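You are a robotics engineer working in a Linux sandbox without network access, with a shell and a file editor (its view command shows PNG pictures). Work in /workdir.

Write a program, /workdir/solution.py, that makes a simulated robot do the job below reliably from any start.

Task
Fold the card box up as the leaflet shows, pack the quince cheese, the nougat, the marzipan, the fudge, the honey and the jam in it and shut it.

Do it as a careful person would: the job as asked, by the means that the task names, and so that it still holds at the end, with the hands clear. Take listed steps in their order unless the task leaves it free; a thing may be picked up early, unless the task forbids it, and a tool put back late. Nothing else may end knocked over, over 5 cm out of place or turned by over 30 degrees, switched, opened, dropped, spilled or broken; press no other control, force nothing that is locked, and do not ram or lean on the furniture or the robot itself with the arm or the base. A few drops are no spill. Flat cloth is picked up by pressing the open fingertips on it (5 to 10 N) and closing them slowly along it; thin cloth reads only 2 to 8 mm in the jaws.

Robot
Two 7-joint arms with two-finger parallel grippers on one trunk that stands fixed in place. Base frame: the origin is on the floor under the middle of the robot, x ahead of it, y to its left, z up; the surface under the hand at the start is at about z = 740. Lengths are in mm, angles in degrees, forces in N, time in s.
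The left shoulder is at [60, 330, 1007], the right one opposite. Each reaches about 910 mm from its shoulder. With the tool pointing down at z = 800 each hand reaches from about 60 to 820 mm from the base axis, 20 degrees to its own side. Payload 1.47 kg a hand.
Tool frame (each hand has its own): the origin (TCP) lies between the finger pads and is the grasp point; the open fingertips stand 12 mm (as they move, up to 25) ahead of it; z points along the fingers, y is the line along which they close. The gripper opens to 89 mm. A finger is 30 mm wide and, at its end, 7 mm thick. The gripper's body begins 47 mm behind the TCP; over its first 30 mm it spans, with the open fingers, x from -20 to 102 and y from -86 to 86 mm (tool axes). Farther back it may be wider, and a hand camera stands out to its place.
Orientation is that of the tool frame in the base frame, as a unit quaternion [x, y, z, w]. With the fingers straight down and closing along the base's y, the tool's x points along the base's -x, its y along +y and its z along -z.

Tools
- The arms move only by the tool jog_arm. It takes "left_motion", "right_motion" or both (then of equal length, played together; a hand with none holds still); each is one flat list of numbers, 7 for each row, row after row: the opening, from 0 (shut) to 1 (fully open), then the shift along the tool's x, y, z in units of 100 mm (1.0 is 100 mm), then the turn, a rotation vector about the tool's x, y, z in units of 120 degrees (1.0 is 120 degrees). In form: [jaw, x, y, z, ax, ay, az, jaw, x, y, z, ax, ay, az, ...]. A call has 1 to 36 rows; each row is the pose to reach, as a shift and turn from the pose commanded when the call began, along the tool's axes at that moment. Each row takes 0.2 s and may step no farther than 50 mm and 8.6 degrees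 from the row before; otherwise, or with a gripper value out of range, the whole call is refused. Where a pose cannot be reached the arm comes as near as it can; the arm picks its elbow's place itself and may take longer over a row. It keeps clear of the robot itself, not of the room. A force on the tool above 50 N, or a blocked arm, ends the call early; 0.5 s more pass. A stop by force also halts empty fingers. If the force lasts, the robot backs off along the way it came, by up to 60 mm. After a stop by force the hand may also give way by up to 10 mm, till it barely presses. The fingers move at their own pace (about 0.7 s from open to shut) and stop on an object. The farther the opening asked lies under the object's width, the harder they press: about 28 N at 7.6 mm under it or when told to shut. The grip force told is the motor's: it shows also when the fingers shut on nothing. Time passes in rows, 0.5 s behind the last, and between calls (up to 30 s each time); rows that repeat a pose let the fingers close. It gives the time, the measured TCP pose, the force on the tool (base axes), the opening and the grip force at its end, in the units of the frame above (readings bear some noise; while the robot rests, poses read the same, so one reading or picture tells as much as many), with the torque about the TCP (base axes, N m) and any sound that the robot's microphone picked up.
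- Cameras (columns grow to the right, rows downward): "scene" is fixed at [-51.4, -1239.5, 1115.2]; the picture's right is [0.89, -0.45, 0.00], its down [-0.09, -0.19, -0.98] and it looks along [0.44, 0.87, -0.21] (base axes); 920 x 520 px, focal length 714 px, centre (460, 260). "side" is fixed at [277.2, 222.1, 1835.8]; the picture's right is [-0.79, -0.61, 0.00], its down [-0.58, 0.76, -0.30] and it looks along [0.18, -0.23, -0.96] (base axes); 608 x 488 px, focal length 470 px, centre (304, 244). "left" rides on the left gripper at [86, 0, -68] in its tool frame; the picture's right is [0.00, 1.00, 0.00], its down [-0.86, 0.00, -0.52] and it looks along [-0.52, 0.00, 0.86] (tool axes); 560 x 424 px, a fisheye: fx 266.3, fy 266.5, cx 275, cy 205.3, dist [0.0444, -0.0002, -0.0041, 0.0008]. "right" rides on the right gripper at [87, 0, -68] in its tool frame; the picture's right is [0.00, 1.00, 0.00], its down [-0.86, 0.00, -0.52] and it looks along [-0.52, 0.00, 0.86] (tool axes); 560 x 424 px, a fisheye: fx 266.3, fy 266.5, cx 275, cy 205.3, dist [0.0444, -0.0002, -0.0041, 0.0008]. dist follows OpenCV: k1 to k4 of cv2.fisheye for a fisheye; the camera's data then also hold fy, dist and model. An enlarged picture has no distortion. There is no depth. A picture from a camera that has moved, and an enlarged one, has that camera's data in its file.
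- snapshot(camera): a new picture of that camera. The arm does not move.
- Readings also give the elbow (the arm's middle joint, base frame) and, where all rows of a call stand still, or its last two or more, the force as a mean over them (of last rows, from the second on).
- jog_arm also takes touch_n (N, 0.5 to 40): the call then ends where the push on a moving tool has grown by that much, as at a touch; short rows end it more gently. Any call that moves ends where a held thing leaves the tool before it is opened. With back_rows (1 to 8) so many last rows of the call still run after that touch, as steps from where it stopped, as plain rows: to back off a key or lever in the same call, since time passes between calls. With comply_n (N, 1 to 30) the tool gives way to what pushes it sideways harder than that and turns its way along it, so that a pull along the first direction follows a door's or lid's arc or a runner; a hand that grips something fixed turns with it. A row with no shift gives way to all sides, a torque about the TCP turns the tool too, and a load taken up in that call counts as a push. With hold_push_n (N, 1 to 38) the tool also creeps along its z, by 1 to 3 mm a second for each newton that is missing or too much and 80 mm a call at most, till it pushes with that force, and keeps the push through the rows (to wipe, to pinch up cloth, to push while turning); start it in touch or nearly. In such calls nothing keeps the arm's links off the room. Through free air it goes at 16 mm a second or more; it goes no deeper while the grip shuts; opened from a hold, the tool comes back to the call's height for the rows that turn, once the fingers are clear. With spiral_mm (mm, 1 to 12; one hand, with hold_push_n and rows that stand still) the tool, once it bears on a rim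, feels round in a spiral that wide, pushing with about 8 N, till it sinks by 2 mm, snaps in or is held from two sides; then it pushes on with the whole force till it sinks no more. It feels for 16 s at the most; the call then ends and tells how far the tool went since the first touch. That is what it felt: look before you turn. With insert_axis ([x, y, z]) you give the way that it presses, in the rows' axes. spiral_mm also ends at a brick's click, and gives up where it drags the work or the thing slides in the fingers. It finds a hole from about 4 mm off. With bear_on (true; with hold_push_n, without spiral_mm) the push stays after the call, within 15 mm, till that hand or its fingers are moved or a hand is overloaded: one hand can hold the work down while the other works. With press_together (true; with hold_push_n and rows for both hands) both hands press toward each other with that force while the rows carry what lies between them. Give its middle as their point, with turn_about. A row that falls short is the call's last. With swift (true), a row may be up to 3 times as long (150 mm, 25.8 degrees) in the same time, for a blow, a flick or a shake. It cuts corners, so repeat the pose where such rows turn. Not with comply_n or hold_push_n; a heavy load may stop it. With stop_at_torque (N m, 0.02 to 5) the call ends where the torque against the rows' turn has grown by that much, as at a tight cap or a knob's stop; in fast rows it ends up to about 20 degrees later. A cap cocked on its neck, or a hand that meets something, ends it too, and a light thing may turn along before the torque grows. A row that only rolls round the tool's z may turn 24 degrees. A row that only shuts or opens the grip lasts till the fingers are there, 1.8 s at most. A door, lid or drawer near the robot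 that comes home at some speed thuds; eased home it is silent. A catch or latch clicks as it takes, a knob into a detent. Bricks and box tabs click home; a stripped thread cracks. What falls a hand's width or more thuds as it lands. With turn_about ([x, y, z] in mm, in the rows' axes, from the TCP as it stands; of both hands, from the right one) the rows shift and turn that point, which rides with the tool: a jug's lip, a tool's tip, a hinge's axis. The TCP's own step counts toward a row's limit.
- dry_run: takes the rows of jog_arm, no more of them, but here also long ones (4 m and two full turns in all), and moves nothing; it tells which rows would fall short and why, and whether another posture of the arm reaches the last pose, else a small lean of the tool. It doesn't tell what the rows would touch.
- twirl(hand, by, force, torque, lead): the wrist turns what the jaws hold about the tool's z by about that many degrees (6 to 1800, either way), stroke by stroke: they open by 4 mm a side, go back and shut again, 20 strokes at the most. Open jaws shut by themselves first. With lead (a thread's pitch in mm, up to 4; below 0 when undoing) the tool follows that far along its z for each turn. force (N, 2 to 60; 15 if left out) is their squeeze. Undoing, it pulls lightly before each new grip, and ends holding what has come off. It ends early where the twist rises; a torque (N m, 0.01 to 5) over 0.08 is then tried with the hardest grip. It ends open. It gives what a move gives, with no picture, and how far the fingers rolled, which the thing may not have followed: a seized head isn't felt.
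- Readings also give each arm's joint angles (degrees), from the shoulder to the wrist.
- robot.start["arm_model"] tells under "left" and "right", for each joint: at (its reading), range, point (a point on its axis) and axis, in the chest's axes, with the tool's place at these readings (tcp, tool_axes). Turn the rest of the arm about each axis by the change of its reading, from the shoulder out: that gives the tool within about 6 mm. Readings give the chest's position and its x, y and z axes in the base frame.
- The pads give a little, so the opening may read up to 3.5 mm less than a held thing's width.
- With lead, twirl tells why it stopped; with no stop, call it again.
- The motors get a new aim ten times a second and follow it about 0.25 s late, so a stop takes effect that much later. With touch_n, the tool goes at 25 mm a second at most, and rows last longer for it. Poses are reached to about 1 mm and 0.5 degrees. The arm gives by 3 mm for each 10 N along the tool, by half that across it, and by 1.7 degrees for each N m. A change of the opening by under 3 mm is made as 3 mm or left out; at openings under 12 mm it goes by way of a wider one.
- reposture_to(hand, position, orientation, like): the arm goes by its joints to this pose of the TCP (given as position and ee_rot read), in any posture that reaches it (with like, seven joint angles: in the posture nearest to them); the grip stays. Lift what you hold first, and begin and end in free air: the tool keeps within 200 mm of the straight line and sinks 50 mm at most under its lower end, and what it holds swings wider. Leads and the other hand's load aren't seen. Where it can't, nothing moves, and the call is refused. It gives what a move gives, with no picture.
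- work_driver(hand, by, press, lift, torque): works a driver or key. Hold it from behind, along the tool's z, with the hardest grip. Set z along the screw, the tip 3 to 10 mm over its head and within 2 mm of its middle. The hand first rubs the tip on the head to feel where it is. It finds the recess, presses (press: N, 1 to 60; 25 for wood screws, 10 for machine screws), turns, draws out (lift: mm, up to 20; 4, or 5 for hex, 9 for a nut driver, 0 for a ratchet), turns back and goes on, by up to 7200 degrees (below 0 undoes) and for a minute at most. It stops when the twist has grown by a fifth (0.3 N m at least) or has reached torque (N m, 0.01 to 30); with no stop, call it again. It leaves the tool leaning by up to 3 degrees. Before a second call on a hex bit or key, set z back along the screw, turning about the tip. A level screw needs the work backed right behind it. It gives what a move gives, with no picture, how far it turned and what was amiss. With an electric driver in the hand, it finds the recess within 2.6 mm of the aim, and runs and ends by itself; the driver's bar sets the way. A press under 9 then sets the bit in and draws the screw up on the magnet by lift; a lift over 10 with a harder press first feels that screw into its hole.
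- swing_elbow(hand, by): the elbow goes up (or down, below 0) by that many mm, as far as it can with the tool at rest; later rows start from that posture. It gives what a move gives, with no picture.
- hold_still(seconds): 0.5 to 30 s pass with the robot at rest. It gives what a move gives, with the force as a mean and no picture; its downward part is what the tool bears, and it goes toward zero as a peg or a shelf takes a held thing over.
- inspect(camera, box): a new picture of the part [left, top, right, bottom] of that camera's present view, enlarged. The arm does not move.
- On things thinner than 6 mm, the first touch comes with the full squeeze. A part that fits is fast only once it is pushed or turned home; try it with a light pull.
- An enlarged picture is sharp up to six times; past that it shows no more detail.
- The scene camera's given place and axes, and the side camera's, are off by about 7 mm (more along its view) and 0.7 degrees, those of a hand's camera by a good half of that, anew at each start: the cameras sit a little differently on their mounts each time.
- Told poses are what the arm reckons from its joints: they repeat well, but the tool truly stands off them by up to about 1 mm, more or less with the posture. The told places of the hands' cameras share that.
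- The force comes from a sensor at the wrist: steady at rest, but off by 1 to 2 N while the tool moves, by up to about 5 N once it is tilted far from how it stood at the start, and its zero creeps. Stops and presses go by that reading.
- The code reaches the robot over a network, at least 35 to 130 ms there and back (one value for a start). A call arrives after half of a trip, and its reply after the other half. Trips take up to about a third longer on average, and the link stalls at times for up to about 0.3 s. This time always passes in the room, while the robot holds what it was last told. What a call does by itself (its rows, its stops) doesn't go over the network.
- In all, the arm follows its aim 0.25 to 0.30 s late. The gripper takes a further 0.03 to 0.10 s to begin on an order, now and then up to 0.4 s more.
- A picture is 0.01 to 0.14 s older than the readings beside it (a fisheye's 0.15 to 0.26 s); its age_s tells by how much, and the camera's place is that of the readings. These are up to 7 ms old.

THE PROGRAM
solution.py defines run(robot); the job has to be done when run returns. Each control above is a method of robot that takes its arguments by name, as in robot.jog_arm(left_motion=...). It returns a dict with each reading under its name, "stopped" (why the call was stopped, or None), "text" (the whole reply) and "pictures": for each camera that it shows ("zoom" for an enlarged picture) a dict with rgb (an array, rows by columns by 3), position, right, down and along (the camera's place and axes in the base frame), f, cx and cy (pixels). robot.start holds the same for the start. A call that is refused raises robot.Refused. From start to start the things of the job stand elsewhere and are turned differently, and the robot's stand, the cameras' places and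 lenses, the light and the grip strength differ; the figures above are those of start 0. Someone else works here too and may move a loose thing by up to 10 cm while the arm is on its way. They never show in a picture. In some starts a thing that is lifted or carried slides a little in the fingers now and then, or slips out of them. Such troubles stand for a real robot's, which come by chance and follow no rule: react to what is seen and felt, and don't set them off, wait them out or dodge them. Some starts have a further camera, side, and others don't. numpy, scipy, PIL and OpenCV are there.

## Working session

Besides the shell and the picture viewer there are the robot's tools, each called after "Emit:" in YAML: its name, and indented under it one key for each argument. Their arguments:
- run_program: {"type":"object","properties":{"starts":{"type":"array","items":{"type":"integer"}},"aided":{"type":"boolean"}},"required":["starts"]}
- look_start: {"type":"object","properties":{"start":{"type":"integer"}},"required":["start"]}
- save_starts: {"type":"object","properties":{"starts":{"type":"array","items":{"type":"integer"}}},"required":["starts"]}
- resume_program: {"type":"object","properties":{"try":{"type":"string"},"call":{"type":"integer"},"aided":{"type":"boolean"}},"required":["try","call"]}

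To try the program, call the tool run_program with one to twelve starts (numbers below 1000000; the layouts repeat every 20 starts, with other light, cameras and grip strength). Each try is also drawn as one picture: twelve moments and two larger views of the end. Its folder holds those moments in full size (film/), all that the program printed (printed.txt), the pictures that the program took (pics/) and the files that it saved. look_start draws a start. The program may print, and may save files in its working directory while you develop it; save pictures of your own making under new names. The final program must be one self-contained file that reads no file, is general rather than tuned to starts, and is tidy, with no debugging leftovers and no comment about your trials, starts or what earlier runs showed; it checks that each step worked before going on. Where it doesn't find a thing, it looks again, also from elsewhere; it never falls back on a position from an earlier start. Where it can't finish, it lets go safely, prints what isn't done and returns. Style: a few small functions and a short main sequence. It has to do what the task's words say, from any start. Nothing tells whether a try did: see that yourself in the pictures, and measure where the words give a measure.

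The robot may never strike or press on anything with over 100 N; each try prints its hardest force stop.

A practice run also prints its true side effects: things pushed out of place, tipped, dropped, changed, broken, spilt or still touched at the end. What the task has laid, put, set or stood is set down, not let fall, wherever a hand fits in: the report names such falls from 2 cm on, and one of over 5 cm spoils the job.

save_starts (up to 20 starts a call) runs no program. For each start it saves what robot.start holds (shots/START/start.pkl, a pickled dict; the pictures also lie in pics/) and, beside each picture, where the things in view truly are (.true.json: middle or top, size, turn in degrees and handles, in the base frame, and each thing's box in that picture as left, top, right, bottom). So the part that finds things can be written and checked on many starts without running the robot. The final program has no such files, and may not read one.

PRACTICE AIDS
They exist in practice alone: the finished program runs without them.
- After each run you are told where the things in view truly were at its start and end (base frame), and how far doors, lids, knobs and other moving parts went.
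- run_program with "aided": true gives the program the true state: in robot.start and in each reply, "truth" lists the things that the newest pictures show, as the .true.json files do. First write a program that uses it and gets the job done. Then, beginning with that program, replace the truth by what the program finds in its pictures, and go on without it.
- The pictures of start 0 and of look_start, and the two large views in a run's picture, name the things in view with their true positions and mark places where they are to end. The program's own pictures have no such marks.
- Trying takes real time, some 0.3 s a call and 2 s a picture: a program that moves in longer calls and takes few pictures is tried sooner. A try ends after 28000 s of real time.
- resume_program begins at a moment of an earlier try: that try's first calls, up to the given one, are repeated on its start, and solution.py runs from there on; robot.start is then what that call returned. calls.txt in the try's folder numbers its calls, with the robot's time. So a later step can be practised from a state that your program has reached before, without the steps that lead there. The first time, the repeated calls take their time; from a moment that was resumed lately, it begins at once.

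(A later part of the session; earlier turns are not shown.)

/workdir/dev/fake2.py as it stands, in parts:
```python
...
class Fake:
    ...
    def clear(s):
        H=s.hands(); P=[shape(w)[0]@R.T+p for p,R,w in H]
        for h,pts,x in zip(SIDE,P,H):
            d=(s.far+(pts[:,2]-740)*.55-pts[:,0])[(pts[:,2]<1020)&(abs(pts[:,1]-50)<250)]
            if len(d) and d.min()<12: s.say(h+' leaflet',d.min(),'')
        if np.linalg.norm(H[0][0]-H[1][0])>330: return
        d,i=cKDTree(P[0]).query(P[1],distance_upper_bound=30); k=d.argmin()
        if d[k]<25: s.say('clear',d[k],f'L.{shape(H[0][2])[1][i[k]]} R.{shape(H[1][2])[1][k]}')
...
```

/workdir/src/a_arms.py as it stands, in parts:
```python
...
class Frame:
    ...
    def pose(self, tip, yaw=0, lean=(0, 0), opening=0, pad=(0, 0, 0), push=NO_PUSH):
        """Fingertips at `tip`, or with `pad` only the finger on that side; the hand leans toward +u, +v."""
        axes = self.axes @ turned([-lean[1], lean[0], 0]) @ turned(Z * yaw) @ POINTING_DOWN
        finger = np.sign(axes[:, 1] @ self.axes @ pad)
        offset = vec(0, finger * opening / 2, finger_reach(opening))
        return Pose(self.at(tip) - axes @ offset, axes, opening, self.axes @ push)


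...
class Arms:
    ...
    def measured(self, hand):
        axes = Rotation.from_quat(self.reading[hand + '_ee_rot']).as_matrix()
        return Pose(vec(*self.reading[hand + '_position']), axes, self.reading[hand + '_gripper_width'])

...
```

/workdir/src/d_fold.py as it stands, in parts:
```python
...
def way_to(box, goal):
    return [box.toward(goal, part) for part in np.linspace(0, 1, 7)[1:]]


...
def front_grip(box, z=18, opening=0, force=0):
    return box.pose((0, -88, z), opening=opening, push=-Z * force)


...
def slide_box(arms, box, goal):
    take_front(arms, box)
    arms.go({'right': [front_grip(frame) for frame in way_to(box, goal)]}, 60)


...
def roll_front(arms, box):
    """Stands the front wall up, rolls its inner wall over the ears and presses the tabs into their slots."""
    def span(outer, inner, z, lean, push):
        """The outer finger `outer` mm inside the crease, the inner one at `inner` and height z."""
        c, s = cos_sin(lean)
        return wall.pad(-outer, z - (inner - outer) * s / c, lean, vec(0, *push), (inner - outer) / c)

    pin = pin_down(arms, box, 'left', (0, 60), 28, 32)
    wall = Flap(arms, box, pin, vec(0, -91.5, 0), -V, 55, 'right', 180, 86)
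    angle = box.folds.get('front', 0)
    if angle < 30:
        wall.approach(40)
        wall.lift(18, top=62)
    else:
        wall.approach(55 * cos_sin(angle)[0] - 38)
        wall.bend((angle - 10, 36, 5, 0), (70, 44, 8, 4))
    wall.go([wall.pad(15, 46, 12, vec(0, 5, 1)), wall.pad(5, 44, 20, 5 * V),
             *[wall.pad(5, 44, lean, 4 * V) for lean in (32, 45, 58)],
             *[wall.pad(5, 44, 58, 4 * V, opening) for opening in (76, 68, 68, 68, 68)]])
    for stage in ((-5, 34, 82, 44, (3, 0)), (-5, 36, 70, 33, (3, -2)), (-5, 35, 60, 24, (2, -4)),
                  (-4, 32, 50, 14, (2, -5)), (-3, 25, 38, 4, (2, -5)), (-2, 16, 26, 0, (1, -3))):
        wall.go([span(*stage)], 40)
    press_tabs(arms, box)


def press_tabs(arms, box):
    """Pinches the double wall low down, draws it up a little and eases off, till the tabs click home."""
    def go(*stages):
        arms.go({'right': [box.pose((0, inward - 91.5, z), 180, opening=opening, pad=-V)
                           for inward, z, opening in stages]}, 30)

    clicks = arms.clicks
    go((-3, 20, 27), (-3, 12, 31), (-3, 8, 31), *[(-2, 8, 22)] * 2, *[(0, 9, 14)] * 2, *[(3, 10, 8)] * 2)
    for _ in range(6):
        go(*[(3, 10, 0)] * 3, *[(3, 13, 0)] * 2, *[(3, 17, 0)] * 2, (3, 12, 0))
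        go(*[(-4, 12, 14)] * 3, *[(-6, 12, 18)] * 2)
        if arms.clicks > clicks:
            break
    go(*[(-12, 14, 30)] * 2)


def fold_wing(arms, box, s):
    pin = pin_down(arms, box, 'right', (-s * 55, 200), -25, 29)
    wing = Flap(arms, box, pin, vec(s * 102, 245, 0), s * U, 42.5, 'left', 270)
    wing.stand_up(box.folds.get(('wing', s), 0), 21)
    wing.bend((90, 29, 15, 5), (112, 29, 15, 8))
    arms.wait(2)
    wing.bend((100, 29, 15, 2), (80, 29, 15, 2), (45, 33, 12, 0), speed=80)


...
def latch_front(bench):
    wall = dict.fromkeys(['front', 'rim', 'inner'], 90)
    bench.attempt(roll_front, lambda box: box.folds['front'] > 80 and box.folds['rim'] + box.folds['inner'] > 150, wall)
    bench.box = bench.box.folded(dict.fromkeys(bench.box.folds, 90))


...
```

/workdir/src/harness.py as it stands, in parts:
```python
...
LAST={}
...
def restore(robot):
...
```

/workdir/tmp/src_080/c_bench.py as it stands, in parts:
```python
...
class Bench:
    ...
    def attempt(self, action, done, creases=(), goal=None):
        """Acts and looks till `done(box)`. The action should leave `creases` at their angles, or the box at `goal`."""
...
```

```bash
cd /workdir && cat > src/exp.py <<'EOF'
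def press_tabs(arms, box):
    def show():
        LAST.clear(); LAST.update({n:t['now'] for n,t in TRUTH.items() if 'now' in t and 'inner' not in n and 'top' not in n and 'front wall' not in n})
    def go(*stages):
        for inward, z, opening in stages:
            show()
            arms.go({'right': [box.pose((0, inward - 91.5, z), 180, opening=opening)]*2}, 30)
    go((10, 20, 27), (12, 12, 31), (12, 5, 31), (10, 6, 22), (9, 8, 0), (9, 11, 0), (8, 14, 0), (7, 17, 0), (6,20,0), (5,22,0), (5,18,14), (3,16,18), (3,16,30))
def experiment(robot):
    b=restore(robot); LAST.clear()
    roll_front(b.arms,b.box)
EOF
dev/mk exp
```

```text
(no output)
```

Emit:
resume_program:
  try: "081_start118"
  call: 233
  aided: true

```text
start 118: the program ran to its end; ended at 486 s after 30 calls; force stops 1, the hardest at 50 N; side effects: sweets box is still touched; picture: runs/085_start118/film.png
truly, at the start (base frame, mm): card box middle [370.0, -184.0, 741.0], turned 6.0 degrees; quince cheese middle [352.0, 354.0, 750.0], turned -180.0 degrees; card box inside top [370.0, -183.0, 743.0], turned 6.0 degrees; nougat middle [293.0, 295.0, 749.0], turned -99.0 degrees; marzipan middle [463.0, 258.0, 749.0], turned 67.0 degrees; fudge middle [259.0, -434.0, 750.0], turned 31.0 degrees; honey middle [555.0, -362.0, 751.0], turned 21.0 degrees; jam middle [414.0, -471.0, 751.0], turned -158.0 degrees; card box right lid wing middle [466.0, 60.0, 741.0], turned to 0.0 degrees (shut 90.0, open 0.0); card box lid middle [345.0, 44.0, 741.0], turned to 0.0 degrees (shut 90.0, open 0.0); card box right back ear middle [489.0, -54.0, 741.0], turned to 0.0 degrees (shut 90.0, open 0.0); leaflet middle [680.0, -34.0, 873.0], turned -82.0 degrees; card box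 lid flap middle [334.0, 151.0, 741.0], turned to 0.0 degrees (shut 90.0, open 0.0); card box back wall middle [357.0, -68.0, 741.0], turned to -0.0 degrees (shut 90.0, open 0.0); card box front wall middle [383.0, -301.0, 741.0], turned to -0.0 degrees (shut 90.0, open 0.0); card box wall top middle [386.0, -330.0, 741.0], turned to -0.0 degrees (shut 90.0, open 0.0)
truly, at the end (base frame, mm): card box middle [368.0, 1.0, 741.0], turned 0.0 degrees; quince cheese middle [356.0, 430.0, 750.0], turned 90.0 degrees; card box inside top [368.0, 2.0, 743.0], turned 0.0 degrees; nougat middle [272.0, 490.0, 749.0], turned -180.0 degrees; marzipan middle [464.0, 429.0, 749.0], turned 0.0 degrees; fudge middle [259.0, -434.0, 750.0], turned 31.0 degrees; honey middle [555.0, -362.0, 751.0], turned 21.0 degrees; jam middle [414.0, -471.0, 751.0], turned -158.0 degrees; card box wall top middle [368.0, -88.0, 794.0], turned to 69.8 degrees (shut 90.0, open 0.0); card box inner wall middle [368.0, -84.0, 770.0], turned to 107.7 degrees (shut 90.0, open 0.0); card box front wall middle [368.0, -91.0, 767.0], turned to 89.7 degrees (shut 90.0, open 0.0); card box back wall middle [368.0, 118.0, 742.0], turned to 0.2 degrees (shut 90.0, open 0.0); card box right front ear middle [445.0, -88.0, 767.0], turned to 89.6 degrees (shut 90.0, open 0.0); card box left front ear middle [291.0, -88.0, 767.0], turned to 89.6 degrees (shut 90.0, open 0.0); card box right back ear middle [480.0, 117.0, 767.0], turned to -11.0 degrees (shut 90.0, open 0.0); card box left back ear middle [256.0, 117.0, 767.0], turned to -10.5 degrees (shut 90.0, open 0.0)
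truly, parts that move: card box right lid wing turns from 90 (shut) to 0 (open) degrees: 0 at the start, 0 to 0.1 on the way, 0.1 at the end; card box lid turns from 90 (shut) to 0 (open) degrees: 0 at the start, 0 to 0 on the way, -0 at the end; card box right back ear turns from 90 (shut) to 0 (open) degrees: 0 at the start, -11.1 to 0 on the way, -11 at the end; card box lid flap turns from 90 (shut) to 0 (open) degrees: 0 at the start, 0 to 0 on the way, 0 at the end; card box back wall turns from 90 (shut) to 0 (open) degrees: -0 at the start, -0 to 3.9 on the way, 0.2 at the end; card box front wall turns from 90 (shut) to 0 (open) degrees: -0 at the start, -0 to 89.7 on the way, 89.7 at the end; card box wall top turns from 90 (shut) to 0 (open) degrees: -0 at the start, -0 to 97.7 on the way, 69.8 at the end; card box inner wall turns from 90 (shut) to 0 (open) degrees: 3.4 at the start, 3.4 to 107.8 on the way, 107.7 at the end
```

```bash
cd /workdir && grep press_tabs runs/085*/log.txt | cut -c1-150
```

```text
#20 t474 press_tabs:1498 | (369,0)y0 fw=89 iw=53 wt=97 | L:F(-1,0,31)w0 R:e(0,1,1)F(-0,2,3)w27 
#21 t475 press_tabs:1498 | (369,0)y0 fw=89 iw=55 wt=97 | L:F(-1,0,31)w0 R:F(0,1,2)w30 
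#22 t476 press_tabs:1498 | (369,0)y0 fw=89 iw=58 wt=97 | L:F(-1,0,31)w0 R:e(1,1,1)F(-0,2,3)w31 
#23 t478 press_tabs:1498 | (369,0)y0 fw=89 iw=63 wt=97 | L:F(-1,0,31)w0 R:e(1,2,-0)F(2,4,-0)w27 
#24 t478 press_tabs:1498 | (369,0)y0 fw=89 iw=69 wt=92 | L:F(-1,0,31)w0 R:e(1,2,-2)F(2,5,-4)w25 
#25 t480 press_tabs:1498 | (369,0)y0 TILT1 fw=89 iw=82 wt=84 | L:F(-2,0,32)w0 R:e(0,0,-2)F(3,3,-5)w22 
#26 t481 press_tabs:1498 | (368,0)y0 TILT1 fw=89 iw=93 wt=77 | L:F(-2,1,33)w0 R:e(0,-0,-3)F(3,2,-6)w18 
#27 t482 press_tabs:1498 | (368,0)y0 TILT2 fw=89 iw=97 wt=74 | L:F(-2,1,34)w0 R:e(-0,0,-3)F(3,3,-6)w17 
#28 t483 press_tabs:1498 | (368,0)y0 TILT3 fw=89 iw=99 wt=73 | L:F(-3,1,35)w0 R:e(0,1,-3)F(2,4,-7)w16 
#29 t485 press_tabs:1498 | (368,0)y0 TILT4 fw=90 iw=105 wt=70 | L:F(-3,1,36)w0 R:e(0,1,-3)F(2,4,-6)w13 
#30 t486 press_tabs:1498 | (368,1)y0 bw=0 fw=90 iw=108 wt=70 | L:e(1,-1,2)F(-1,1,5)w0 R:w14 stopped in row 2 (left hand): the force on the tool passed
```

```bash
cd /workdir && grep -h -A14 "^#30 " runs/085*/full.txt | cut -c1-420; grep -E "passed its" runs/0[678]*/log.txt | cut -c1-170 | tail -30
```

```text
#30 jog_arm time_s: 485.5
left_position: [368.0, 73.6, 766.1]
left_ee_rot: [0.968, 0.001, 0.002, 0.252]
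left_ft_force: [-0.7, 0.6, 5.2]
left_wrist_torque: [0.08, 0.07, -0.07]
left_gripper_width: 0.0
left_gripper_force: 17.0
left_joint angles: [58.7, 9.8, -23.3, 147.6, 81.1, 27.2, -39.0]
left_elbow: [128.3, 257.0, 1287.1]
right_position: [368.9, -86.6, 782.8]
right_ee_rot: [1.0, 0.003, -0.002, 0.005]
right_ft_force: [0.0, -0.2, -0.2]
right_wrist_torque: [0.05, 0.01, 0.01]
right_gripper_width: 14.0
right_gripper_force: 0.2
runs/060_start0/log.txt:#232 t446 approach:758 | (492,2)y3 iw=0 wt=54 | L:F(-1,1,3)w0 R:w12 stopped in row 3 (right hand): the force on the tool passed its limit 
runs/060_start0/log.txt:PRINT Interrupted: stopped in row 3 (right hand): the force on the tool passed its limit at 50 N (the readings are from after the stop); the comma
runs/060_start11/log.txt:#193 t360 press_tabs:861 | (420,20)y-1 iw=95 wt=76 | L:F(-2,1,4)w0 R:w30 stopped in row 22 (left hand): the force on the tool passed its limit 
runs/060_start11/log.txt:PRINT Interrupted: stopped in row 22 (left hand): the force on the tool passed its limit at 50 N (the readings are from after the stop); the comm
runs/064_start0/log.txt:#197 t382 fold_ear:824 | (493,9)y-1 Lfe=89 Ls=90 | L:e(1,2,1)F(-1,3,3)w0 R:w22 stopped in row 22 (left hand): the force on the tool passed its lim
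runs/064_start0/log.txt:PRINT Interrupted: stopped in row 22 (left hand): the force on the tool passed its limit at 50 N (the readings are from after the stop); the comma
runs/065_start39/log.txt:#218 t418 fold_inner_wall:848 | (499,-1)y3 fw=8 iw=8 wt=64 | L:e(1,1,1)F(-0,2,2)w0 R:F(1,-2,-0)w89 stopped in row 3 (right hand): the force on th
runs/065_start39/log.txt:PRINT Interrupted: stopped in row 3 (right hand): the force on the tool passed its limit at 50 N (the readings are from after the stop); the comm
runs/073_start44/log.txt:#225 t1257 shut_lid:1308 | (396,20)y-91 Lbe=99 Lw=89 lid=50 Rbe=97 Rw=95 | L:F(-1,5,-4)w52 R:F(-2,-2,2)w44 stopped in row 13 (left hand): the for
runs/073_start44/log.txt:PRINT Interrupted: stopped in row 13 (left hand): the force on the tool passed its limit at 53 N (the readings are from after the stop); the comm
runs/073_start44/log.txt:#252 t1297 shut_lid:1308 | (380,30)y-95 Lbe=100 Lw=85 lid=48 Rbe=98 Rw=88 | L:F(-1,2,-0)w48 R:F(-2,-2,0)w51 stopped in row 10 (left hand): the fo
runs/073_start44/log.txt:PRINT Interrupted: stopped in row 10 (left hand): the force on the tool passed its limit at 60 N (the readings are from after the stop); the comm
runs/078_start32/log.txt:#218 t420 fold_inner_wall:884 | (439,1)y1 fw=2 iw=10 wt=65 | L:F(-1,1,4)w0 R:F(0,-2,0)w87 stopped in row 2 (right hand): the force on the tool pa
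runs/078_start32/log.txt:PRINT Interrupted: stopped in row 2 (right hand): the force on the tool passed its limit at 50 N (the readings are from after the stop); the comm
runs/079_start36/log.txt:#219 t418 fold_inner_wall:884 | (408,6)y1 fw=5 iw=8 wt=62 | L:F(-1,1,3)w0 R:F(-0,-2,1)w89 stopped in row 3 (right hand): the force on the tool pa
runs/079_start36/log.txt:PRINT Interrupted: stopped in row 3 (right hand): the force on the tool passed its limit at 50 N (the readings are from after the stop); the comm
runs/079_start60/log.txt:#219 t418 fold_inner_wall:884 | (496,5)y-1 fw=8 iw=9 wt=64 | L:e(0,1,2)F(-2,2,4)w0 R:F(-0,-2,1)w87 stopped in row 3 (right hand): the force on th
runs/079_start60/log.txt:PRINT Interrupted: stopped in row 3 (right hand): the force on the tool passed its limit at 50 N (the readings are from after the stop); the comm
runs/080_start98/log.txt:#210 t412 fold_ear:870 | (371,12)y-3 Ls=89 | L:e(1,0,2)F(1,1,3)w0 R:w22 stopped in row 5 (left hand): the force on the tool passed its limit a
runs/080_start98/log.txt:PRINT Interrupted: stopped in row 5 (left hand): the force on the tool passed its limit at 50 N (the readings are from after the stop); the comma
runs/081_start110/log.txt:#432 t822 slide_box:761 | (438,-100)y-9 TILT1  | L:w0 R:w10 stopped in row 4 (right hand): the force on the tool passed its limit 
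runs/081_start110/log.txt:PRINT Interrupted: stopped in row 4 (right hand): the force on the tool passed its limit at 50 N (the readings are from after the stop); the com
runs/081_start118/log.txt:#253 t476 press_tabs:934 | (369,-1)y0  | L:e(0,-1,2)F(-1,0,5)w0 R:w24 stopped in row 3 (left hand): the force on the tool passed its limit a
runs/081_start118/log.txt:PRINT Interrupted: stopped in row 3 (left hand): the force on the tool passed its limit at 50 N (the readings are from after the stop); the comm
runs/085_start118/log.txt:#30 t486 press_tabs:1498 | (368,1)y0 bw=0 fw=90 iw=108 wt=70 | L:e(1,-1,2)F(-1,1,5)w0 R:w14 stopped in row 2 (left hand): the force on the tool 
runs/085_start118/log.txt:<run_path>.Failed: stopped in row 2 (left hand): the force on the tool passed its limit at 50 N (the readings are from after the stop); the comm
```

```bash
cd /workdir && python3 - <<'EOF'
import re
p='src/d_fold.py'; s=open(p).read()
a=s.index('def press_tabs'); b=s.index('def fold_wing')
s=s[:a]+'''def press_tabs(arms, box):
    """Pinches the double wall low down, draws the tabs up over the floor and eases off, till they click home."""
    def go(*stages):
        arms.go({'right': [box.pose((0, inward - 91.5, z), 180, opening=opening) for inward, z, opening in stages]}, 30)

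    clicks = arms.clicks
    go((10, 20, 27))
    for _ in range(5):
        go((12, 12, 31), (12, 5, 31), *[(10, 6, 22)] * 2, *[(9, 7, 0)] * 3,
           *[(11 - z / 4, z, 0) for z in (*range(8, 17), 16, 16)], *[(5, z, 0) for z in (14, 12, 10, 10)])
        go(*[(3, 10, 14)] * 3, *[(3, 10, 18)] * 2)
        if arms.clicks > clicks:
            break
    go(*[(3, 14, 30)] * 2)


'''+s[b:]
s=s.replace("""    angle = box.folds.get('front', 0)
    if angle < 30:""","""    angle = min(box.folds.get('front', 0), 55)
    if angle < 30:""")
s=s.replace("""    wall = dict.fromkeys(['front', 'rim', 'inner'], 90)
    bench.attempt(roll_front, lambda box: box.folds['front'] > 80 and box.folds['rim'] + box.folds['inner'] > 150, wall)
""","""    wall, clicks = dict.fromkeys(['front', 'rim', 'inner'], 90), bench.arms.clicks
    bench.attempt(roll_front, lambda box: bench.arms.clicks > clicks and box.folds['front'] > 60, wall)
""")
open(p,'w').write(s)
EOF
cat > src/exp.py <<'EOF'
def experiment(robot):
    b=restore(robot); LAST.clear()
    latch_front(b)
EOF
dev/mk exp
```

```text
(no output)
```

Emit:
resume_program:
  try: "081_start118"
  call: 233
  aided: true

```text
start 118: the program ran to its end; ended at 505 s after 34 calls; force stops 0; side effects: none; picture: runs/086_start118/film.png
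truly, at the start (base frame, mm): card box middle [370.0, -184.0, 741.0], turned 6.0 degrees; quince cheese middle [352.0, 354.0, 750.0], turned -180.0 degrees; card box inside top [370.0, -183.0, 743.0], turned 6.0 degrees; nougat middle [293.0, 295.0, 749.0], turned -99.0 degrees; marzipan middle [463.0, 258.0, 749.0], turned 67.0 degrees; fudge middle [259.0, -434.0, 750.0], turned 31.0 degrees; honey middle [555.0, -362.0, 751.0], turned 21.0 degrees; jam middle [414.0, -471.0, 751.0], turned -158.0 degrees; card box right lid wing middle [466.0, 60.0, 741.0], turned to 0.0 degrees (shut 90.0, open 0.0); card box lid middle [345.0, 44.0, 741.0], turned to 0.0 degrees (shut 90.0, open 0.0); card box right back ear middle [489.0, -54.0, 741.0], turned to 0.0 degrees (shut 90.0, open 0.0); leaflet middle [680.0, -34.0, 873.0], turned -82.0 degrees; card box lid flap middle [334.0, 151.0, 741.0], turned to 0.0 degrees (shut 90.0, open 0.0); card box back wall middle [357.0, -68.0, 741.0], turned to -0.0 degrees (shut 90.0, open 0.0); card box front wall middle [383.0, -301.0, 741.0], turned to -0.0 degrees (shut 90.0, open 0.0); card box wall top middle [386.0, -330.0, 741.0], turned to -0.0 degrees (shut 90.0, open 0.0)
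truly, at the end (base frame, mm): card box middle [368.0, 1.0, 741.0], turned 0.0 degrees; quince cheese middle [356.0, 430.0, 750.0], turned 90.0 degrees; card box inside top [368.0, 2.0, 743.0], turned 0.0 degrees; nougat middle [272.0, 490.0, 749.0], turned -180.0 degrees; marzipan middle [464.0, 429.0, 749.0], turned 0.0 degrees; fudge middle [259.0, -434.0, 750.0], turned 31.0 degrees; honey middle [555.0, -362.0, 751.0], turned 21.0 degrees; jam middle [414.0, -471.0, 751.0], turned -158.0 degrees; card box lid middle [368.0, 230.0, 742.0], turned to -0.0 degrees (shut 90.0, open 0.0); card box wall top middle [368.0, -88.0, 793.0], turned to 80.5 degrees (shut 90.0, open 0.0); card box lid flap middle [368.0, 337.0, 742.0], turned to 0.0 degrees (shut 90.0, open 0.0); card box front wall middle [368.0, -91.0, 767.0], turned to 89.5 degrees (shut 90.0, open 0.0); card box inner wall middle [368.0, -84.0, 769.0], turned to 98.6 degrees (shut 90.0, open 0.0); card box right lid wing middle [490.0, 233.0, 742.0], turned to 0.1 degrees (shut 90.0, open 0.0); card box left lid wing middle [246.0, 233.0, 742.0], turned to 0.1 degrees (shut 90.0, open 0.0); card box right back ear middle [480.0, 117.0, 767.0], turned to -11.0 degrees (shut 90.0, open 0.0)
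truly, parts that move: card box right lid wing turns from 90 (shut) to 0 (open) degrees: 0 at the start, 0 to 0.1 on the way, 0.1 at the end; card box lid turns from 90 (shut) to 0 (open) degrees: 0 at the start, -0.1 to 0 on the way, -0 at the end; card box right back ear turns from 90 (shut) to 0 (open) degrees: 0 at the start, -11.1 to 0 on the way, -11 at the end; card box lid flap turns from 90 (shut) to 0 (open) degrees: 0 at the start, 0 to 0 on the way, 0 at the end; card box back wall turns from 90 (shut) to 0 (open) degrees: -0 at the start, -0 to 0.6 on the way, 0 at the end; card box front wall turns from 90 (shut) to 0 (open) degrees: -0 at the start, -0 to 89.9 on the way, 89.5 at the end; card box wall top turns from 90 (shut) to 0 (open) degrees: -0 at the start, -0 to 98 on the way, 80.5 at the end; card box inner wall turns from 90 (shut) to 0 (open) degrees: 3.4 at the start, 3.4 to 107.7 on the way, 98.6 at the end
```

```bash
cd /workdir && grep -E "press_tabs|LOOK|PRINT" runs/086*/log.txt | cut -c1-150
```

```text
#18 t471 press_tabs:931 | (369,1)y0 iw=51 | L:F(-1,-1,30)w0 R:e(0,2,2)F(-0,2,3)w28 
#19 t476 press_tabs:933 | (369,0)y0 iw=67 wt=94 | L:F(-1,-1,31)w0 R:e(-1,5,-1)F(1,12,-5)w25 
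#20 t478 press_tabs:935 | (369,-1)y0  | L:F(-0,-3,30)w0 R:e(-1,6,-1)F(1,12,-5)w24 
#21 t483 press_tabs:933 | (368,-1)y0 TILT1 iw=90 wt=78 | L:F(-1,-2,30)w0 R:e(-0,1,-0)F(2,4,-5)w19 
#22 t485 press_tabs:935 | (368,-1)y0  | L:F(-0,-3,30)w0 R:e(0,2,0)F(-0,4,0)w19 
#23 t491 press_tabs:933 | (368,0)y0 TILT1 iw=108 wt=72 | L:F(-1,-0,31)w0 R:e(-0,-2,-2)F(1,-2,-5)w9 
#24 t492 press_tabs:935 | (368,0)y0 iw=99 wt=80 | L:F(-1,-1,30)w0 R:w18  heard: click, click
#25 t494 press_tabs:938 | (368,0)y0  | L:F(-1,-1,30)w0 R:w30 
LOOK #34 0.88 box(367.7,0.2,739.8)y-0.2 err(0.3,0.8) wt=90/80 fw=118/90 iw=90/99
```

```bash
cd /workdir && cat > src/exp.py <<'EOF'
def press_tabs(arms, box):
    def go(*stages):
        LAST.clear(); LAST.update({n:t['now'] for n,t in TRUTH.items() if 'now' in t and 'inner' not in n and 'top' not in n and 'front wall' not in n})
        arms.go({'right': [box.pose((0, inward - 91.5, z), 180, opening=opening) for inward, z, opening in stages]}, 30)

    clicks = arms.clicks
    go((10, 20, 27))
    for _ in range(3):
        go((12, 12, 31), (12, 5, 31), *[(10, 6, 22)] * 2, *[(9, 7, 0)] * 3)
        for z in (10, 13, 16, 19):
            go(*[(arms.measured('right').opening / 2 - 3, z, 0)] * 2)
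            if arms.measured('right').opening < 20: break
        for z in (13, 10, 10):
            go(*[(arms.measured('right').opening / 2 - 3, z, 0)] * 2)
        go(*[(3, 10, 14)] * 3, *[(3, 10, 18)] * 2)
        if arms.clicks > clicks:
            break
    go(*[(3, 14, 30)] * 2)
def experiment(robot):
    b=restore(robot); LAST.clear()
    roll_front(b.arms,b.box)
EOF
dev/mk exp
```

```text
(no output)
```

Emit:
resume_program:
  try: "081_start118"
  call: 233
  aided: true

```text
start 118: the program ran to its end; ended at 496 s after 36 calls; force stops 0; side effects: sweets box is still touched; picture: runs/087_start118/film.png
truly, at the start (base frame, mm): card box middle [370.0, -184.0, 741.0], turned 6.0 degrees; quince cheese middle [352.0, 354.0, 750.0], turned -180.0 degrees; card box inside top [370.0, -183.0, 743.0], turned 6.0 degrees; nougat middle [293.0, 295.0, 749.0], turned -99.0 degrees; marzipan middle [463.0, 258.0, 749.0], turned 67.0 degrees; fudge middle [259.0, -434.0, 750.0], turned 31.0 degrees; honey middle [555.0, -362.0, 751.0], turned 21.0 degrees; jam middle [414.0, -471.0, 751.0], turned -158.0 degrees; card box right lid wing middle [466.0, 60.0, 741.0], turned to 0.0 degrees (shut 90.0, open 0.0); card box lid middle [345.0, 44.0, 741.0], turned to 0.0 degrees (shut 90.0, open 0.0); card box right back ear middle [489.0, -54.0, 741.0], turned to 0.0 degrees (shut 90.0, open 0.0); leaflet middle [680.0, -34.0, 873.0], turned -82.0 degrees; card box lid flap middle [334.0, 151.0, 741.0], turned to 0.0 degrees (shut 90.0, open 0.0); card box back wall middle [357.0, -68.0, 741.0], turned to -0.0 degrees (shut 90.0, open 0.0); card box front wall middle [383.0, -301.0, 741.0], turned to -0.0 degrees (shut 90.0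, open 0.0); card box wall top middle [386.0, -330.0, 741.0], turned to -0.0 degrees (shut 90.0, open 0.0)
truly, at the end (base frame, mm): card box middle [369.0, 0.0, 741.0], turned 0.0 degrees; quince cheese middle [356.0, 430.0, 750.0], turned 90.0 degrees; card box inside top [369.0, 1.0, 743.0], turned 0.0 degrees; nougat middle [272.0, 490.0, 749.0], turned -180.0 degrees; marzipan middle [464.0, 429.0, 749.0], turned 0.0 degrees; fudge middle [259.0, -434.0, 750.0], turned 31.0 degrees; honey middle [555.0, -362.0, 751.0], turned 21.0 degrees; jam middle [414.0, -471.0, 751.0], turned -158.0 degrees; card box inner wall middle [369.0, -85.0, 769.0], turned to 98.6 degrees (shut 90.0, open 0.0); card box front wall middle [369.0, -92.0, 767.0], turned to 89.5 degrees (shut 90.0, open 0.0); card box wall top middle [369.0, -89.0, 793.0], turned to 80.5 degrees (shut 90.0, open 0.0); card box back wall middle [368.0, 117.0, 742.0], turned to 0.2 degrees (shut 90.0, open 0.0); card box right front ear middle [447.0, -89.0, 768.0], turned to 89.6 degrees (shut 90.0, open 0.0); card box left front ear middle [291.0, -89.0, 768.0], turned to 89.6 degrees (shut 90.0, open 0.0); card box right back ear middle [481.0, 116.0, 767.0], turned to -11.0 degrees (shut 90.0, open 0.0); card box left back ear middle [256.0, 116.0, 767.0], turned to -10.5 degrees (shut 90.0, open 0.0)
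truly, parts that move: card box right lid wing turns from 90 (shut) to 0 (open) degrees: 0 at the start, 0 to 0.1 on the way, 0.1 at the end; card box lid turns from 90 (shut) to 0 (open) degrees: 0 at the start, 0 to 0 on the way, -0 at the end; card box right back ear turns from 90 (shut) to 0 (open) degrees: 0 at the start, -11.1 to 0 on the way, -11 at the end; card box lid flap turns from 90 (shut) to 0 (open) degrees: 0 at the start, 0 to 0 on the way, 0 at the end; card box back wall turns from 90 (shut) to 0 (open) degrees: -0 at the start, -0 to 2.8 on the way, 0.2 at the end; card box front wall turns from 90 (shut) to 0 (open) degrees: -0 at the start, -0 to 89.9 on the way, 89.5 at the end; card box wall top turns from 90 (shut) to 0 (open) degrees: -0 at the start, -0 to 97.8 on the way, 80.5 at the end; card box inner wall turns from 90 (shut) to 0 (open) degrees: 3.4 at the start, 3.4 to 109.1 on the way, 98.6 at the end
```

```bash
cd /workdir && grep -E "press_tabs|LOOK|PRINT" runs/087*/log.txt | cut -c1-150
```

```text
#19 t473 press_tabs:1497 | (369,1)y0 fw=89 iw=53 wt=97 | L:F(-0,1,29)w0 R:e(0,2,0)F(-0,2,3)w28 
#20 t475 press_tabs:1499 | (369,1)y0 fw=89 iw=64 wt=96 | L:F(-1,1,30)w0 R:e(0,3,0)F(0,4,0)w26 
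#21 t476 press_tabs:1501 | (369,1)y0 fw=89 iw=66 wt=95 | L:F(-1,0,30)w0 R:e(1,2,-2)F(2,5,-5)w26 
#22 t477 press_tabs:1501 | (369,1)y0 TILT1 fw=89 iw=67 wt=94 | L:F(-2,1,32)w0 R:e(0,2,-3)F(3,6,-6)w25 
#23 t478 press_tabs:1501 | (369,1)y0 TILT2 fw=89 iw=68 wt=93 | L:F(-2,1,33)w0 R:e(-0,2,-3)F(3,6,-6)w25 
#24 t480 press_tabs:1501 | (368,1)y0 TILT3 fw=89 iw=69 wt=92 | L:F(-2,1,34)w0 R:e(-0,2,-3)F(3,6,-7)w24 
#25 t481 press_tabs:1504 | (368,0)y0 TILT1 bw=1 fw=89 iw=70 wt=92 | L:F(-2,1,32)w0 R:e(-0,2,-3)F(2,3,-5)w24 
#26 t482 press_tabs:1504 | (369,0)y0 fw=89 iw=73 wt=90 | L:F(-1,0,30)w0 R:e(-0,1,-2)F(-1,2,-3)w24 
#27 t483 press_tabs:1504 | (369,0)y0 fw=89 iw=75 wt=88 | L:F(-1,0,30)w0 R:e(-0,1,-2)F(0,2,-4)w23 
#29 t486 press_tabs:1505 | (369,-1)y0 fw=89 iw=86 wt=81 | L:F(-0,-2,28)w0 R:e(0,4,-0)F(0,8,-0)w20 
#30 t488 press_tabs:1499 | (369,-1)y0 fw=89 iw=86 wt=81 | L:F(-0,-2,29)w0 R:F(1,-4,-0)w21 
#31 t490 press_tabs:1501 | (369,-1)y0 TILT1 fw=89 iw=99 wt=73 | L:F(-1,-1,30)w0 R:e(-1,-2,-2)F(2,-3,-2)w16 
#32 t491 press_tabs:1504 | (369,0)y0 TILT2 fw=90 iw=106 wt=70 | L:F(-1,-1,31)w0 R:e(-1,-0,-2)F(3,-0,-6)w13 
#33 t492 press_tabs:1504 | (369,0)y0 TILT1 fw=90 iw=109 wt=71 | L:F(-1,-1,30)w0 R:e(-1,-1,-2)F(-0,-2,-6)w10 
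#34 t493 press_tabs:1504 | (369,0)y0 TILT1 fw=90 iw=109 wt=71 | L:F(-1,-1,30)w0 R:e(-1,1,-1)F(0,2,-7)w10 
#35 t495 press_tabs:1505 | (369,0)y0 fw=90 iw=99 wt=80 | L:F(-1,-1,29)w0 R:w18  heard: click, click
#36 t496 press_tabs:1508 | (369,0)y0 fw=90 iw=99 wt=80 | L:F(-1,-1,29)w0 R:w30 
```

```bash
cd /workdir && python3 - <<'EOF'
p='src/d_fold.py'; s=open(p).read()
s=s.replace("""    for _ in range(5):
        go((12, 12, 31)""","""    for _ in range(6):
        go((12, 12, 31)""")
s=s.replace("""    arms.go({'right': [front_grip(frame) for frame in way_to(box, goal)]}, 60)""","""    arms.go({'right': [front_grip(frame, 20) for frame in [box, *way_to(box, goal)]]}, 60)""")
open(p,'w').write(s)
EOF
dev/mk final; awk 'length>120' solution.py; grep -n "#" solution.py | grep -v "# ------"; cp -r src tmp/src_088
```

```text
474:# Size; the wrapper's tint against the table's (warm, green); place (u, v) and heading in the box.
577:# Each hand's views of the table: fingertip place (x, y toward its own side, z) and yaw.
1283:# By the lid's slope: the hand's tilt, its heading back from sideways, its roll, and its opening.
```

Emit:
run_program:
  starts: [120,121,122,123,124,125,126,127,128,129,130,131]

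```text
start 120: the program ran to its end; ended at 1141 s after 573 calls; force stops 0; side effects: none; picture: runs/088_start120/film.png
truly, at the start (base frame, mm): card box middle [566.0, -108.0, 741.0], turned 28.0 degrees; quince cheese middle [508.0, 303.0, 750.0], turned 110.0 degrees; card box inside top [565.0, -107.0, 743.0], turned 28.0 degrees; nougat middle [649.0, 401.0, 749.0], turned -86.0 degrees; marzipan middle [670.0, 274.0, 749.0], turned -132.0 degrees; fudge middle [447.0, -475.0, 750.0], turned 77.0 degrees; honey middle [633.0, -383.0, 751.0], turned 114.0 degrees; jam middle [489.0, -375.0, 751.0], turned 64.0 degrees; card box lid middle [458.0, 94.0, 741.0], turned to -0.0 degrees (shut 90.0, open 0.0); card box lid flap middle [407.0, 189.0, 741.0], turned to 0.0 degrees (shut 90.0, open 0.0); card box left side middle [449.0, -170.0, 741.0], turned to 0.0 degrees (shut 90.0, open 0.0); card box right lid wing middle [564.0, 155.0, 741.0], turned to 0.0 degrees (shut 90.0, open 0.0); card box left lid wing middle [349.0, 40.0, 741.0], turned to 0.0 degrees (shut 90.0, open 0.0); card box left front ear middle [505.0, -274.0, 741.0], turned to -0.0 degrees (shut 90.0, open 0.0); card box back wall middle [511.0, -5.0, 741.0], turned to -0.0 degrees (shut 90.0, open 0.0); card box left back ear middle [394.0, -67.0, 741.0], turned to 0.0 degrees (shut 90.0, open 0.0)
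truly, at the end (base frame, mm): card box middle [444.0, 25.0, 741.0], turned -91.0 degrees; card box inside top [446.0, 25.0, 743.0], turned -91.0 degrees; nougat middle [482.0, 32.0, 752.0], turned 89.0 degrees; marzipan middle [480.0, 82.0, 752.0], turned 89.0 degrees; fudge middle [404.0, 89.0, 753.0], turned 179.0 degrees; honey middle [403.0, 25.0, 754.0], turned -172.0 degrees; jam middle [404.0, -34.0, 754.0], turned 48.0 degrees; card box left lid wing middle [447.0, 128.0, 772.0], turned to 87.8 degrees (shut 90.0, open 0.0); card box left side middle [447.0, 132.0, 767.0], turned to 89.2 degrees (shut 90.0, open 0.0); card box right lid wing middle [443.0, -78.0, 772.0], turned to 87.9 degrees (shut 90.0, open 0.0); card box left front ear middle [358.0, 104.0, 767.0], turned to 89.6 degrees (shut 90.0, open 0.0); card box right side middle [442.0, -82.0, 767.0], turned to 89.4 degrees (shut 90.0, open 0.0); card box left back ear middle [531.0, 102.0, 767.0], turned to 96.7 degrees (shut 90.0, open 0.0); card box lid middle [449.0, 25.0, 792.0], turned to 89.4 degrees (shut 90.0, open 0.0); card box wall top middle [356.0, 27.0, 793.0], turned to 88.1 degrees (shut 90.0, open 0.0); card box right back ear middle [528.0, -55.0, 767.0], turned to 96.2 degrees (shut 90.0, open 0.0)
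truly, parts that move: card box lid turns from 90 (shut) to 0 (open) degrees: -0 at the start, -1 to 89.4 on the way, 89.4 at the end; card box lid flap turns from 90 (shut) to 0 (open) degrees: 0 at the start, 0 to 163.4 on the way, 96.7 at the end; card box left side turns from 90 (shut) to 0 (open) degrees: 0 at the start, 0 to 145.3 on the way, 89.2 at the end; card box right lid wing turns from 90 (shut) to 0 (open) degrees: 0 at the start, 0 to 115.7 on the way, 87.9 at the end; card box left lid wing turns from 90 (shut) to 0 (open) degrees: 0 at the start, 0 to 109.8 on the way, 87.8 at the end; card box left front ear turns from 90 (shut) to 0 (open) degrees: -0 at the start, -24.7 to 146.3 on the way, 89.6 at the end; card box back wall turns from 90 (shut) to 0 (open) degrees: -0 at the start, -0.2 to 80.5 on the way, 80.5 at the end; card box left back ear turns from 90 (shut) to 0 (open) degrees: 0 at the start, -24.7 to 164.2 on the way, 96.7 at the end
Interrupted: the marzipan was not gripped squarely
The box is folded, packed and shut.

start 121: the program ran to its end; ended at 1082 s after 545 calls; force stops 0; side effects: none; picture: runs/088_start121/film.png
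truly, at the start (base frame, mm): card box middle [432.0, -59.0, 741.0], turned -3.0 degrees; quince cheese middle [472.0, 401.0, 750.0], turned 131.0 degrees; card box inside top [432.0, -58.0, 743.0], turned -3.0 degrees; nougat middle [265.0, 110.0, 749.0], turned -8.0 degrees; marzipan middle [678.0, 191.0, 749.0], turned -89.0 degrees; fudge middle [345.0, -472.0, 750.0], turned 120.0 degrees; honey middle [339.0, -341.0, 751.0], turned -175.0 degrees; jam middle [498.0, -430.0, 751.0], turned -40.0 degrees; card box back wall middle [439.0, 58.0, 741.0], turned to -0.0 degrees (shut 90.0, open 0.0); card box lid middle [446.0, 169.0, 741.0], turned to 0.0 degrees (shut 90.0, open 0.0); card box right lid wing middle [568.0, 165.0, 741.0], turned to 0.0 degrees (shut 90.0, open 0.0); card box right back ear middle [571.0, 49.0, 741.0], turned to 0.0 degrees (shut 90.0, open 0.0); card box left lid wing middle [324.0, 180.0, 741.0], turned to 0.0 degrees (shut 90.0, open 0.0); card box left back ear middle [307.0, 65.0, 741.0], turned to 0.0 degrees (shut 90.0, open 0.0); card box inner wall middle [421.0, -234.0, 741.0], turned to -0.0 degrees (shut 90.0, open 0.0); card box wall top middle [423.0, -205.0, 741.0], turned to -0.0 degrees (shut 90.0, open 0.0)
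truly, at the end (base frame, mm): card box middle [390.0, 20.0, 741.0], turned -90.0 degrees; quince cheese middle [438.0, -29.0, 753.0], turned 0.0 degrees; card box inside top [392.0, 20.0, 743.0], turned -90.0 degrees; nougat middle [433.0, 28.0, 752.0], turned -91.0 degrees; marzipan middle [431.0, 77.0, 752.0], turned 90.0 degrees; fudge middle [353.0, 82.0, 753.0], turned 180.0 degrees; honey middle [352.0, 17.0, 754.0], turned -101.0 degrees; card box left lid wing middle [392.0, 123.0, 772.0], turned to 87.8 degrees (shut 90.0, open 0.0); card box left side middle [391.0, 127.0, 767.0], turned to 89.3 degrees (shut 90.0, open 0.0); card box right lid wing middle [391.0, -82.0, 772.0], turned to 87.9 degrees (shut 90.0, open 0.0); card box right side middle [390.0, -86.0, 767.0], turned to 89.5 degrees (shut 90.0, open 0.0); card box left back ear middle [476.0, 98.0, 767.0], turned to 95.9 degrees (shut 90.0, open 0.0); card box left front ear middle [302.0, 98.0, 767.0], turned to 89.6 degrees (shut 90.0, open 0.0); card box lid middle [395.0, 20.0, 792.0], turned to 89.5 degrees (shut 90.0, open 0.0); card box right back ear middle [475.0, -59.0, 767.0], turned to 97.4 degrees (shut 90.0, open 0.0); card box right front ear middle [302.0, -57.0, 767.0], turned to 89.6 degrees (shut 90.0, open 0.0)
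truly, parts that move: card box back wall turns from 90 (shut) to 0 (open) degrees: -0 at the start, -0.1 to 37.5 on the way, 37.5 at the end; card box lid turns from 90 (shut) to 0 (open) degrees: 0 at the start, -0.9 to 89.5 on the way, 89.5 at the end; card box right lid wing turns from 90 (shut) to 0 (open) degrees: 0 at the start, 0 to 117.4 on the way, 87.9 at the end; card box right back ear turns from 90 (shut) to 0 (open) degrees: 0 at the start, -27.9 to 164.9 on the way, 97.4 at the end; card box left lid wing turns from 90 (shut) to 0 (open) degrees: 0 at the start, 0 to 111 on the way, 87.8 at the end; card box left back ear turns from 90 (shut) to 0 (open) degrees: 0 at the start, -24.3 to 160.9 on the way, 95.9 at the end; card box inner wall turns from 90 (shut) to 0 (open) degrees: -0 at the start, -0 to 107.9 on the way, 91.5 at the end; card box wall top turns from 90 (shut) to 0 (open) degrees: -0 at the start, -0 to 115.1 on the way, 87.7 at the end
The box is folded, packed and shut.

start 122: the program ran to its end; ended at 1152 s after 588 calls; force stops 0; side effects: none; picture: runs/088_start122/film.png
truly, at the start (base frame, mm): card box middle [510.0, -69.0, 741.0], turned 15.0 degrees; quince cheese middle [429.0, 369.0, 750.0], turned -123.0 degrees; card box inside top [509.0, -68.0, 743.0], turned 15.0 degrees; nougat middle [565.0, 368.0, 749.0], turned 92.0 degrees; marzipan middle [627.0, 270.0, 749.0], turned -1.0 degrees; fudge middle [400.0, -345.0, 750.0], turned -82.0 degrees; honey middle [742.0, -269.0, 751.0], turned -52.0 degrees; jam middle [534.0, -356.0, 751.0], turned -4.0 degrees; card box lid middle [451.0, 152.0, 741.0], turned to 0.0 degrees (shut 90.0, open 0.0); card box left front ear middle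 [412.0, -217.0, 741.0], turned to -0.0 degrees (shut 90.0, open 0.0); card box back wall middle [480.0, 44.0, 741.0], turned to -0.0 degrees (shut 90.0, open 0.0); card box left lid wing middle [332.0, 124.0, 741.0], turned to 0.0 degrees (shut 90.0, open 0.0); card box left side middle [382.0, -103.0, 741.0], turned to 0.0 degrees (shut 90.0, open 0.0); card box lid flap middle [424.0, 256.0, 741.0], turned to 0.0 degrees (shut 90.0, open 0.0); card box front wall middle [540.0, -183.0, 741.0], turned to -0.0 degrees (shut 90.0, open 0.0); card box right lid wing middle [568.0, 187.0, 741.0], turned to 0.0 degrees (shut 90.0, open 0.0)
truly, at the end (base frame, mm): card box middle [422.0, 25.0, 741.0], turned -90.0 degrees; quince cheese middle [467.0, -25.0, 753.0], turned -180.0 degrees; card box inside top [424.0, 25.0, 743.0], turned -90.0 degrees; nougat middle [460.0, 31.0, 752.0], turned -90.0 degrees; fudge middle [384.0, 87.0, 753.0], turned 0.0 degrees; honey middle [381.0, 22.0, 754.0], turned -22.0 degrees; jam middle [383.0, -37.0, 754.0], turned -19.0 degrees; card box left lid wing middle [424.0, 128.0, 772.0], turned to 87.8 degrees (shut 90.0, open 0.0); card box left side middle [423.0, 132.0, 767.0], turned to 89.2 degrees (shut 90.0, open 0.0); card box right lid wing middle [422.0, -78.0, 772.0], turned to 87.9 degrees (shut 90.0, open 0.0); card box right side middle [421.0, -82.0, 767.0], turned to 89.8 degrees (shut 90.0, open 0.0); card box left front ear middle [334.0, 103.0, 767.0], turned to 89.6 degrees (shut 90.0, open 0.0); card box left back ear middle [508.0, 103.0, 767.0], turned to 96.8 degrees (shut 90.0, open 0.0); card box lid middle [427.0, 25.0, 792.0], turned to 89.4 degrees (shut 90.0, open 0.0); card box wall top middle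 [334.0, 25.0, 793.0], turned to 88.2 degrees (shut 90.0, open 0.0); card box right back ear middle [507.0, -54.0, 767.0], turned to 95.1 degrees (shut 90.0, open 0.0)
truly, parts that move: card box lid turns from 90 (shut) to 0 (open) degrees: 0 at the start, -1.1 to 89.4 on the way, 89.4 at the end; card box left front ear turns from 90 (shut) to 0 (open) degrees: -0 at the start, -23.5 to 147.3 on the way, 89.6 at the end; card box back wall turns from 90 (shut) to 0 (open) degrees: -0 at the start, -0.1 to 38 on the way, 38 at the end; card box left lid wing turns from 90 (shut) to 0 (open) degrees: 0 at the start, 0 to 110.8 on the way, 87.8 at the end; card box left side turns from 90 (shut) to 0 (open) degrees: 0 at the start, 0 to 144.8 on the way, 89.2 at the end; card box lid flap turns from 90 (shut) to 0 (open) degrees: 0 at the start, 0 to 162.9 on the way, 96.3 at the end; card box front wall turns from 90 (shut) to 0 (open) degrees: -0 at the start, -0 to 90.3 on the way, 89.4 at the end; card box right lid wing turns from 90 (shut) to 0 (open) degrees: 0 at the start, 0 to 112 on the way, 87.9 at the end
Interrupted: the quince cheese was not gripped squarely
The box is folded, packed and shut.

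start 123: the program ran to its end; ended at 1114 s after 552 calls; force stops 0; side effects: none; picture: runs/088_start123/film.png
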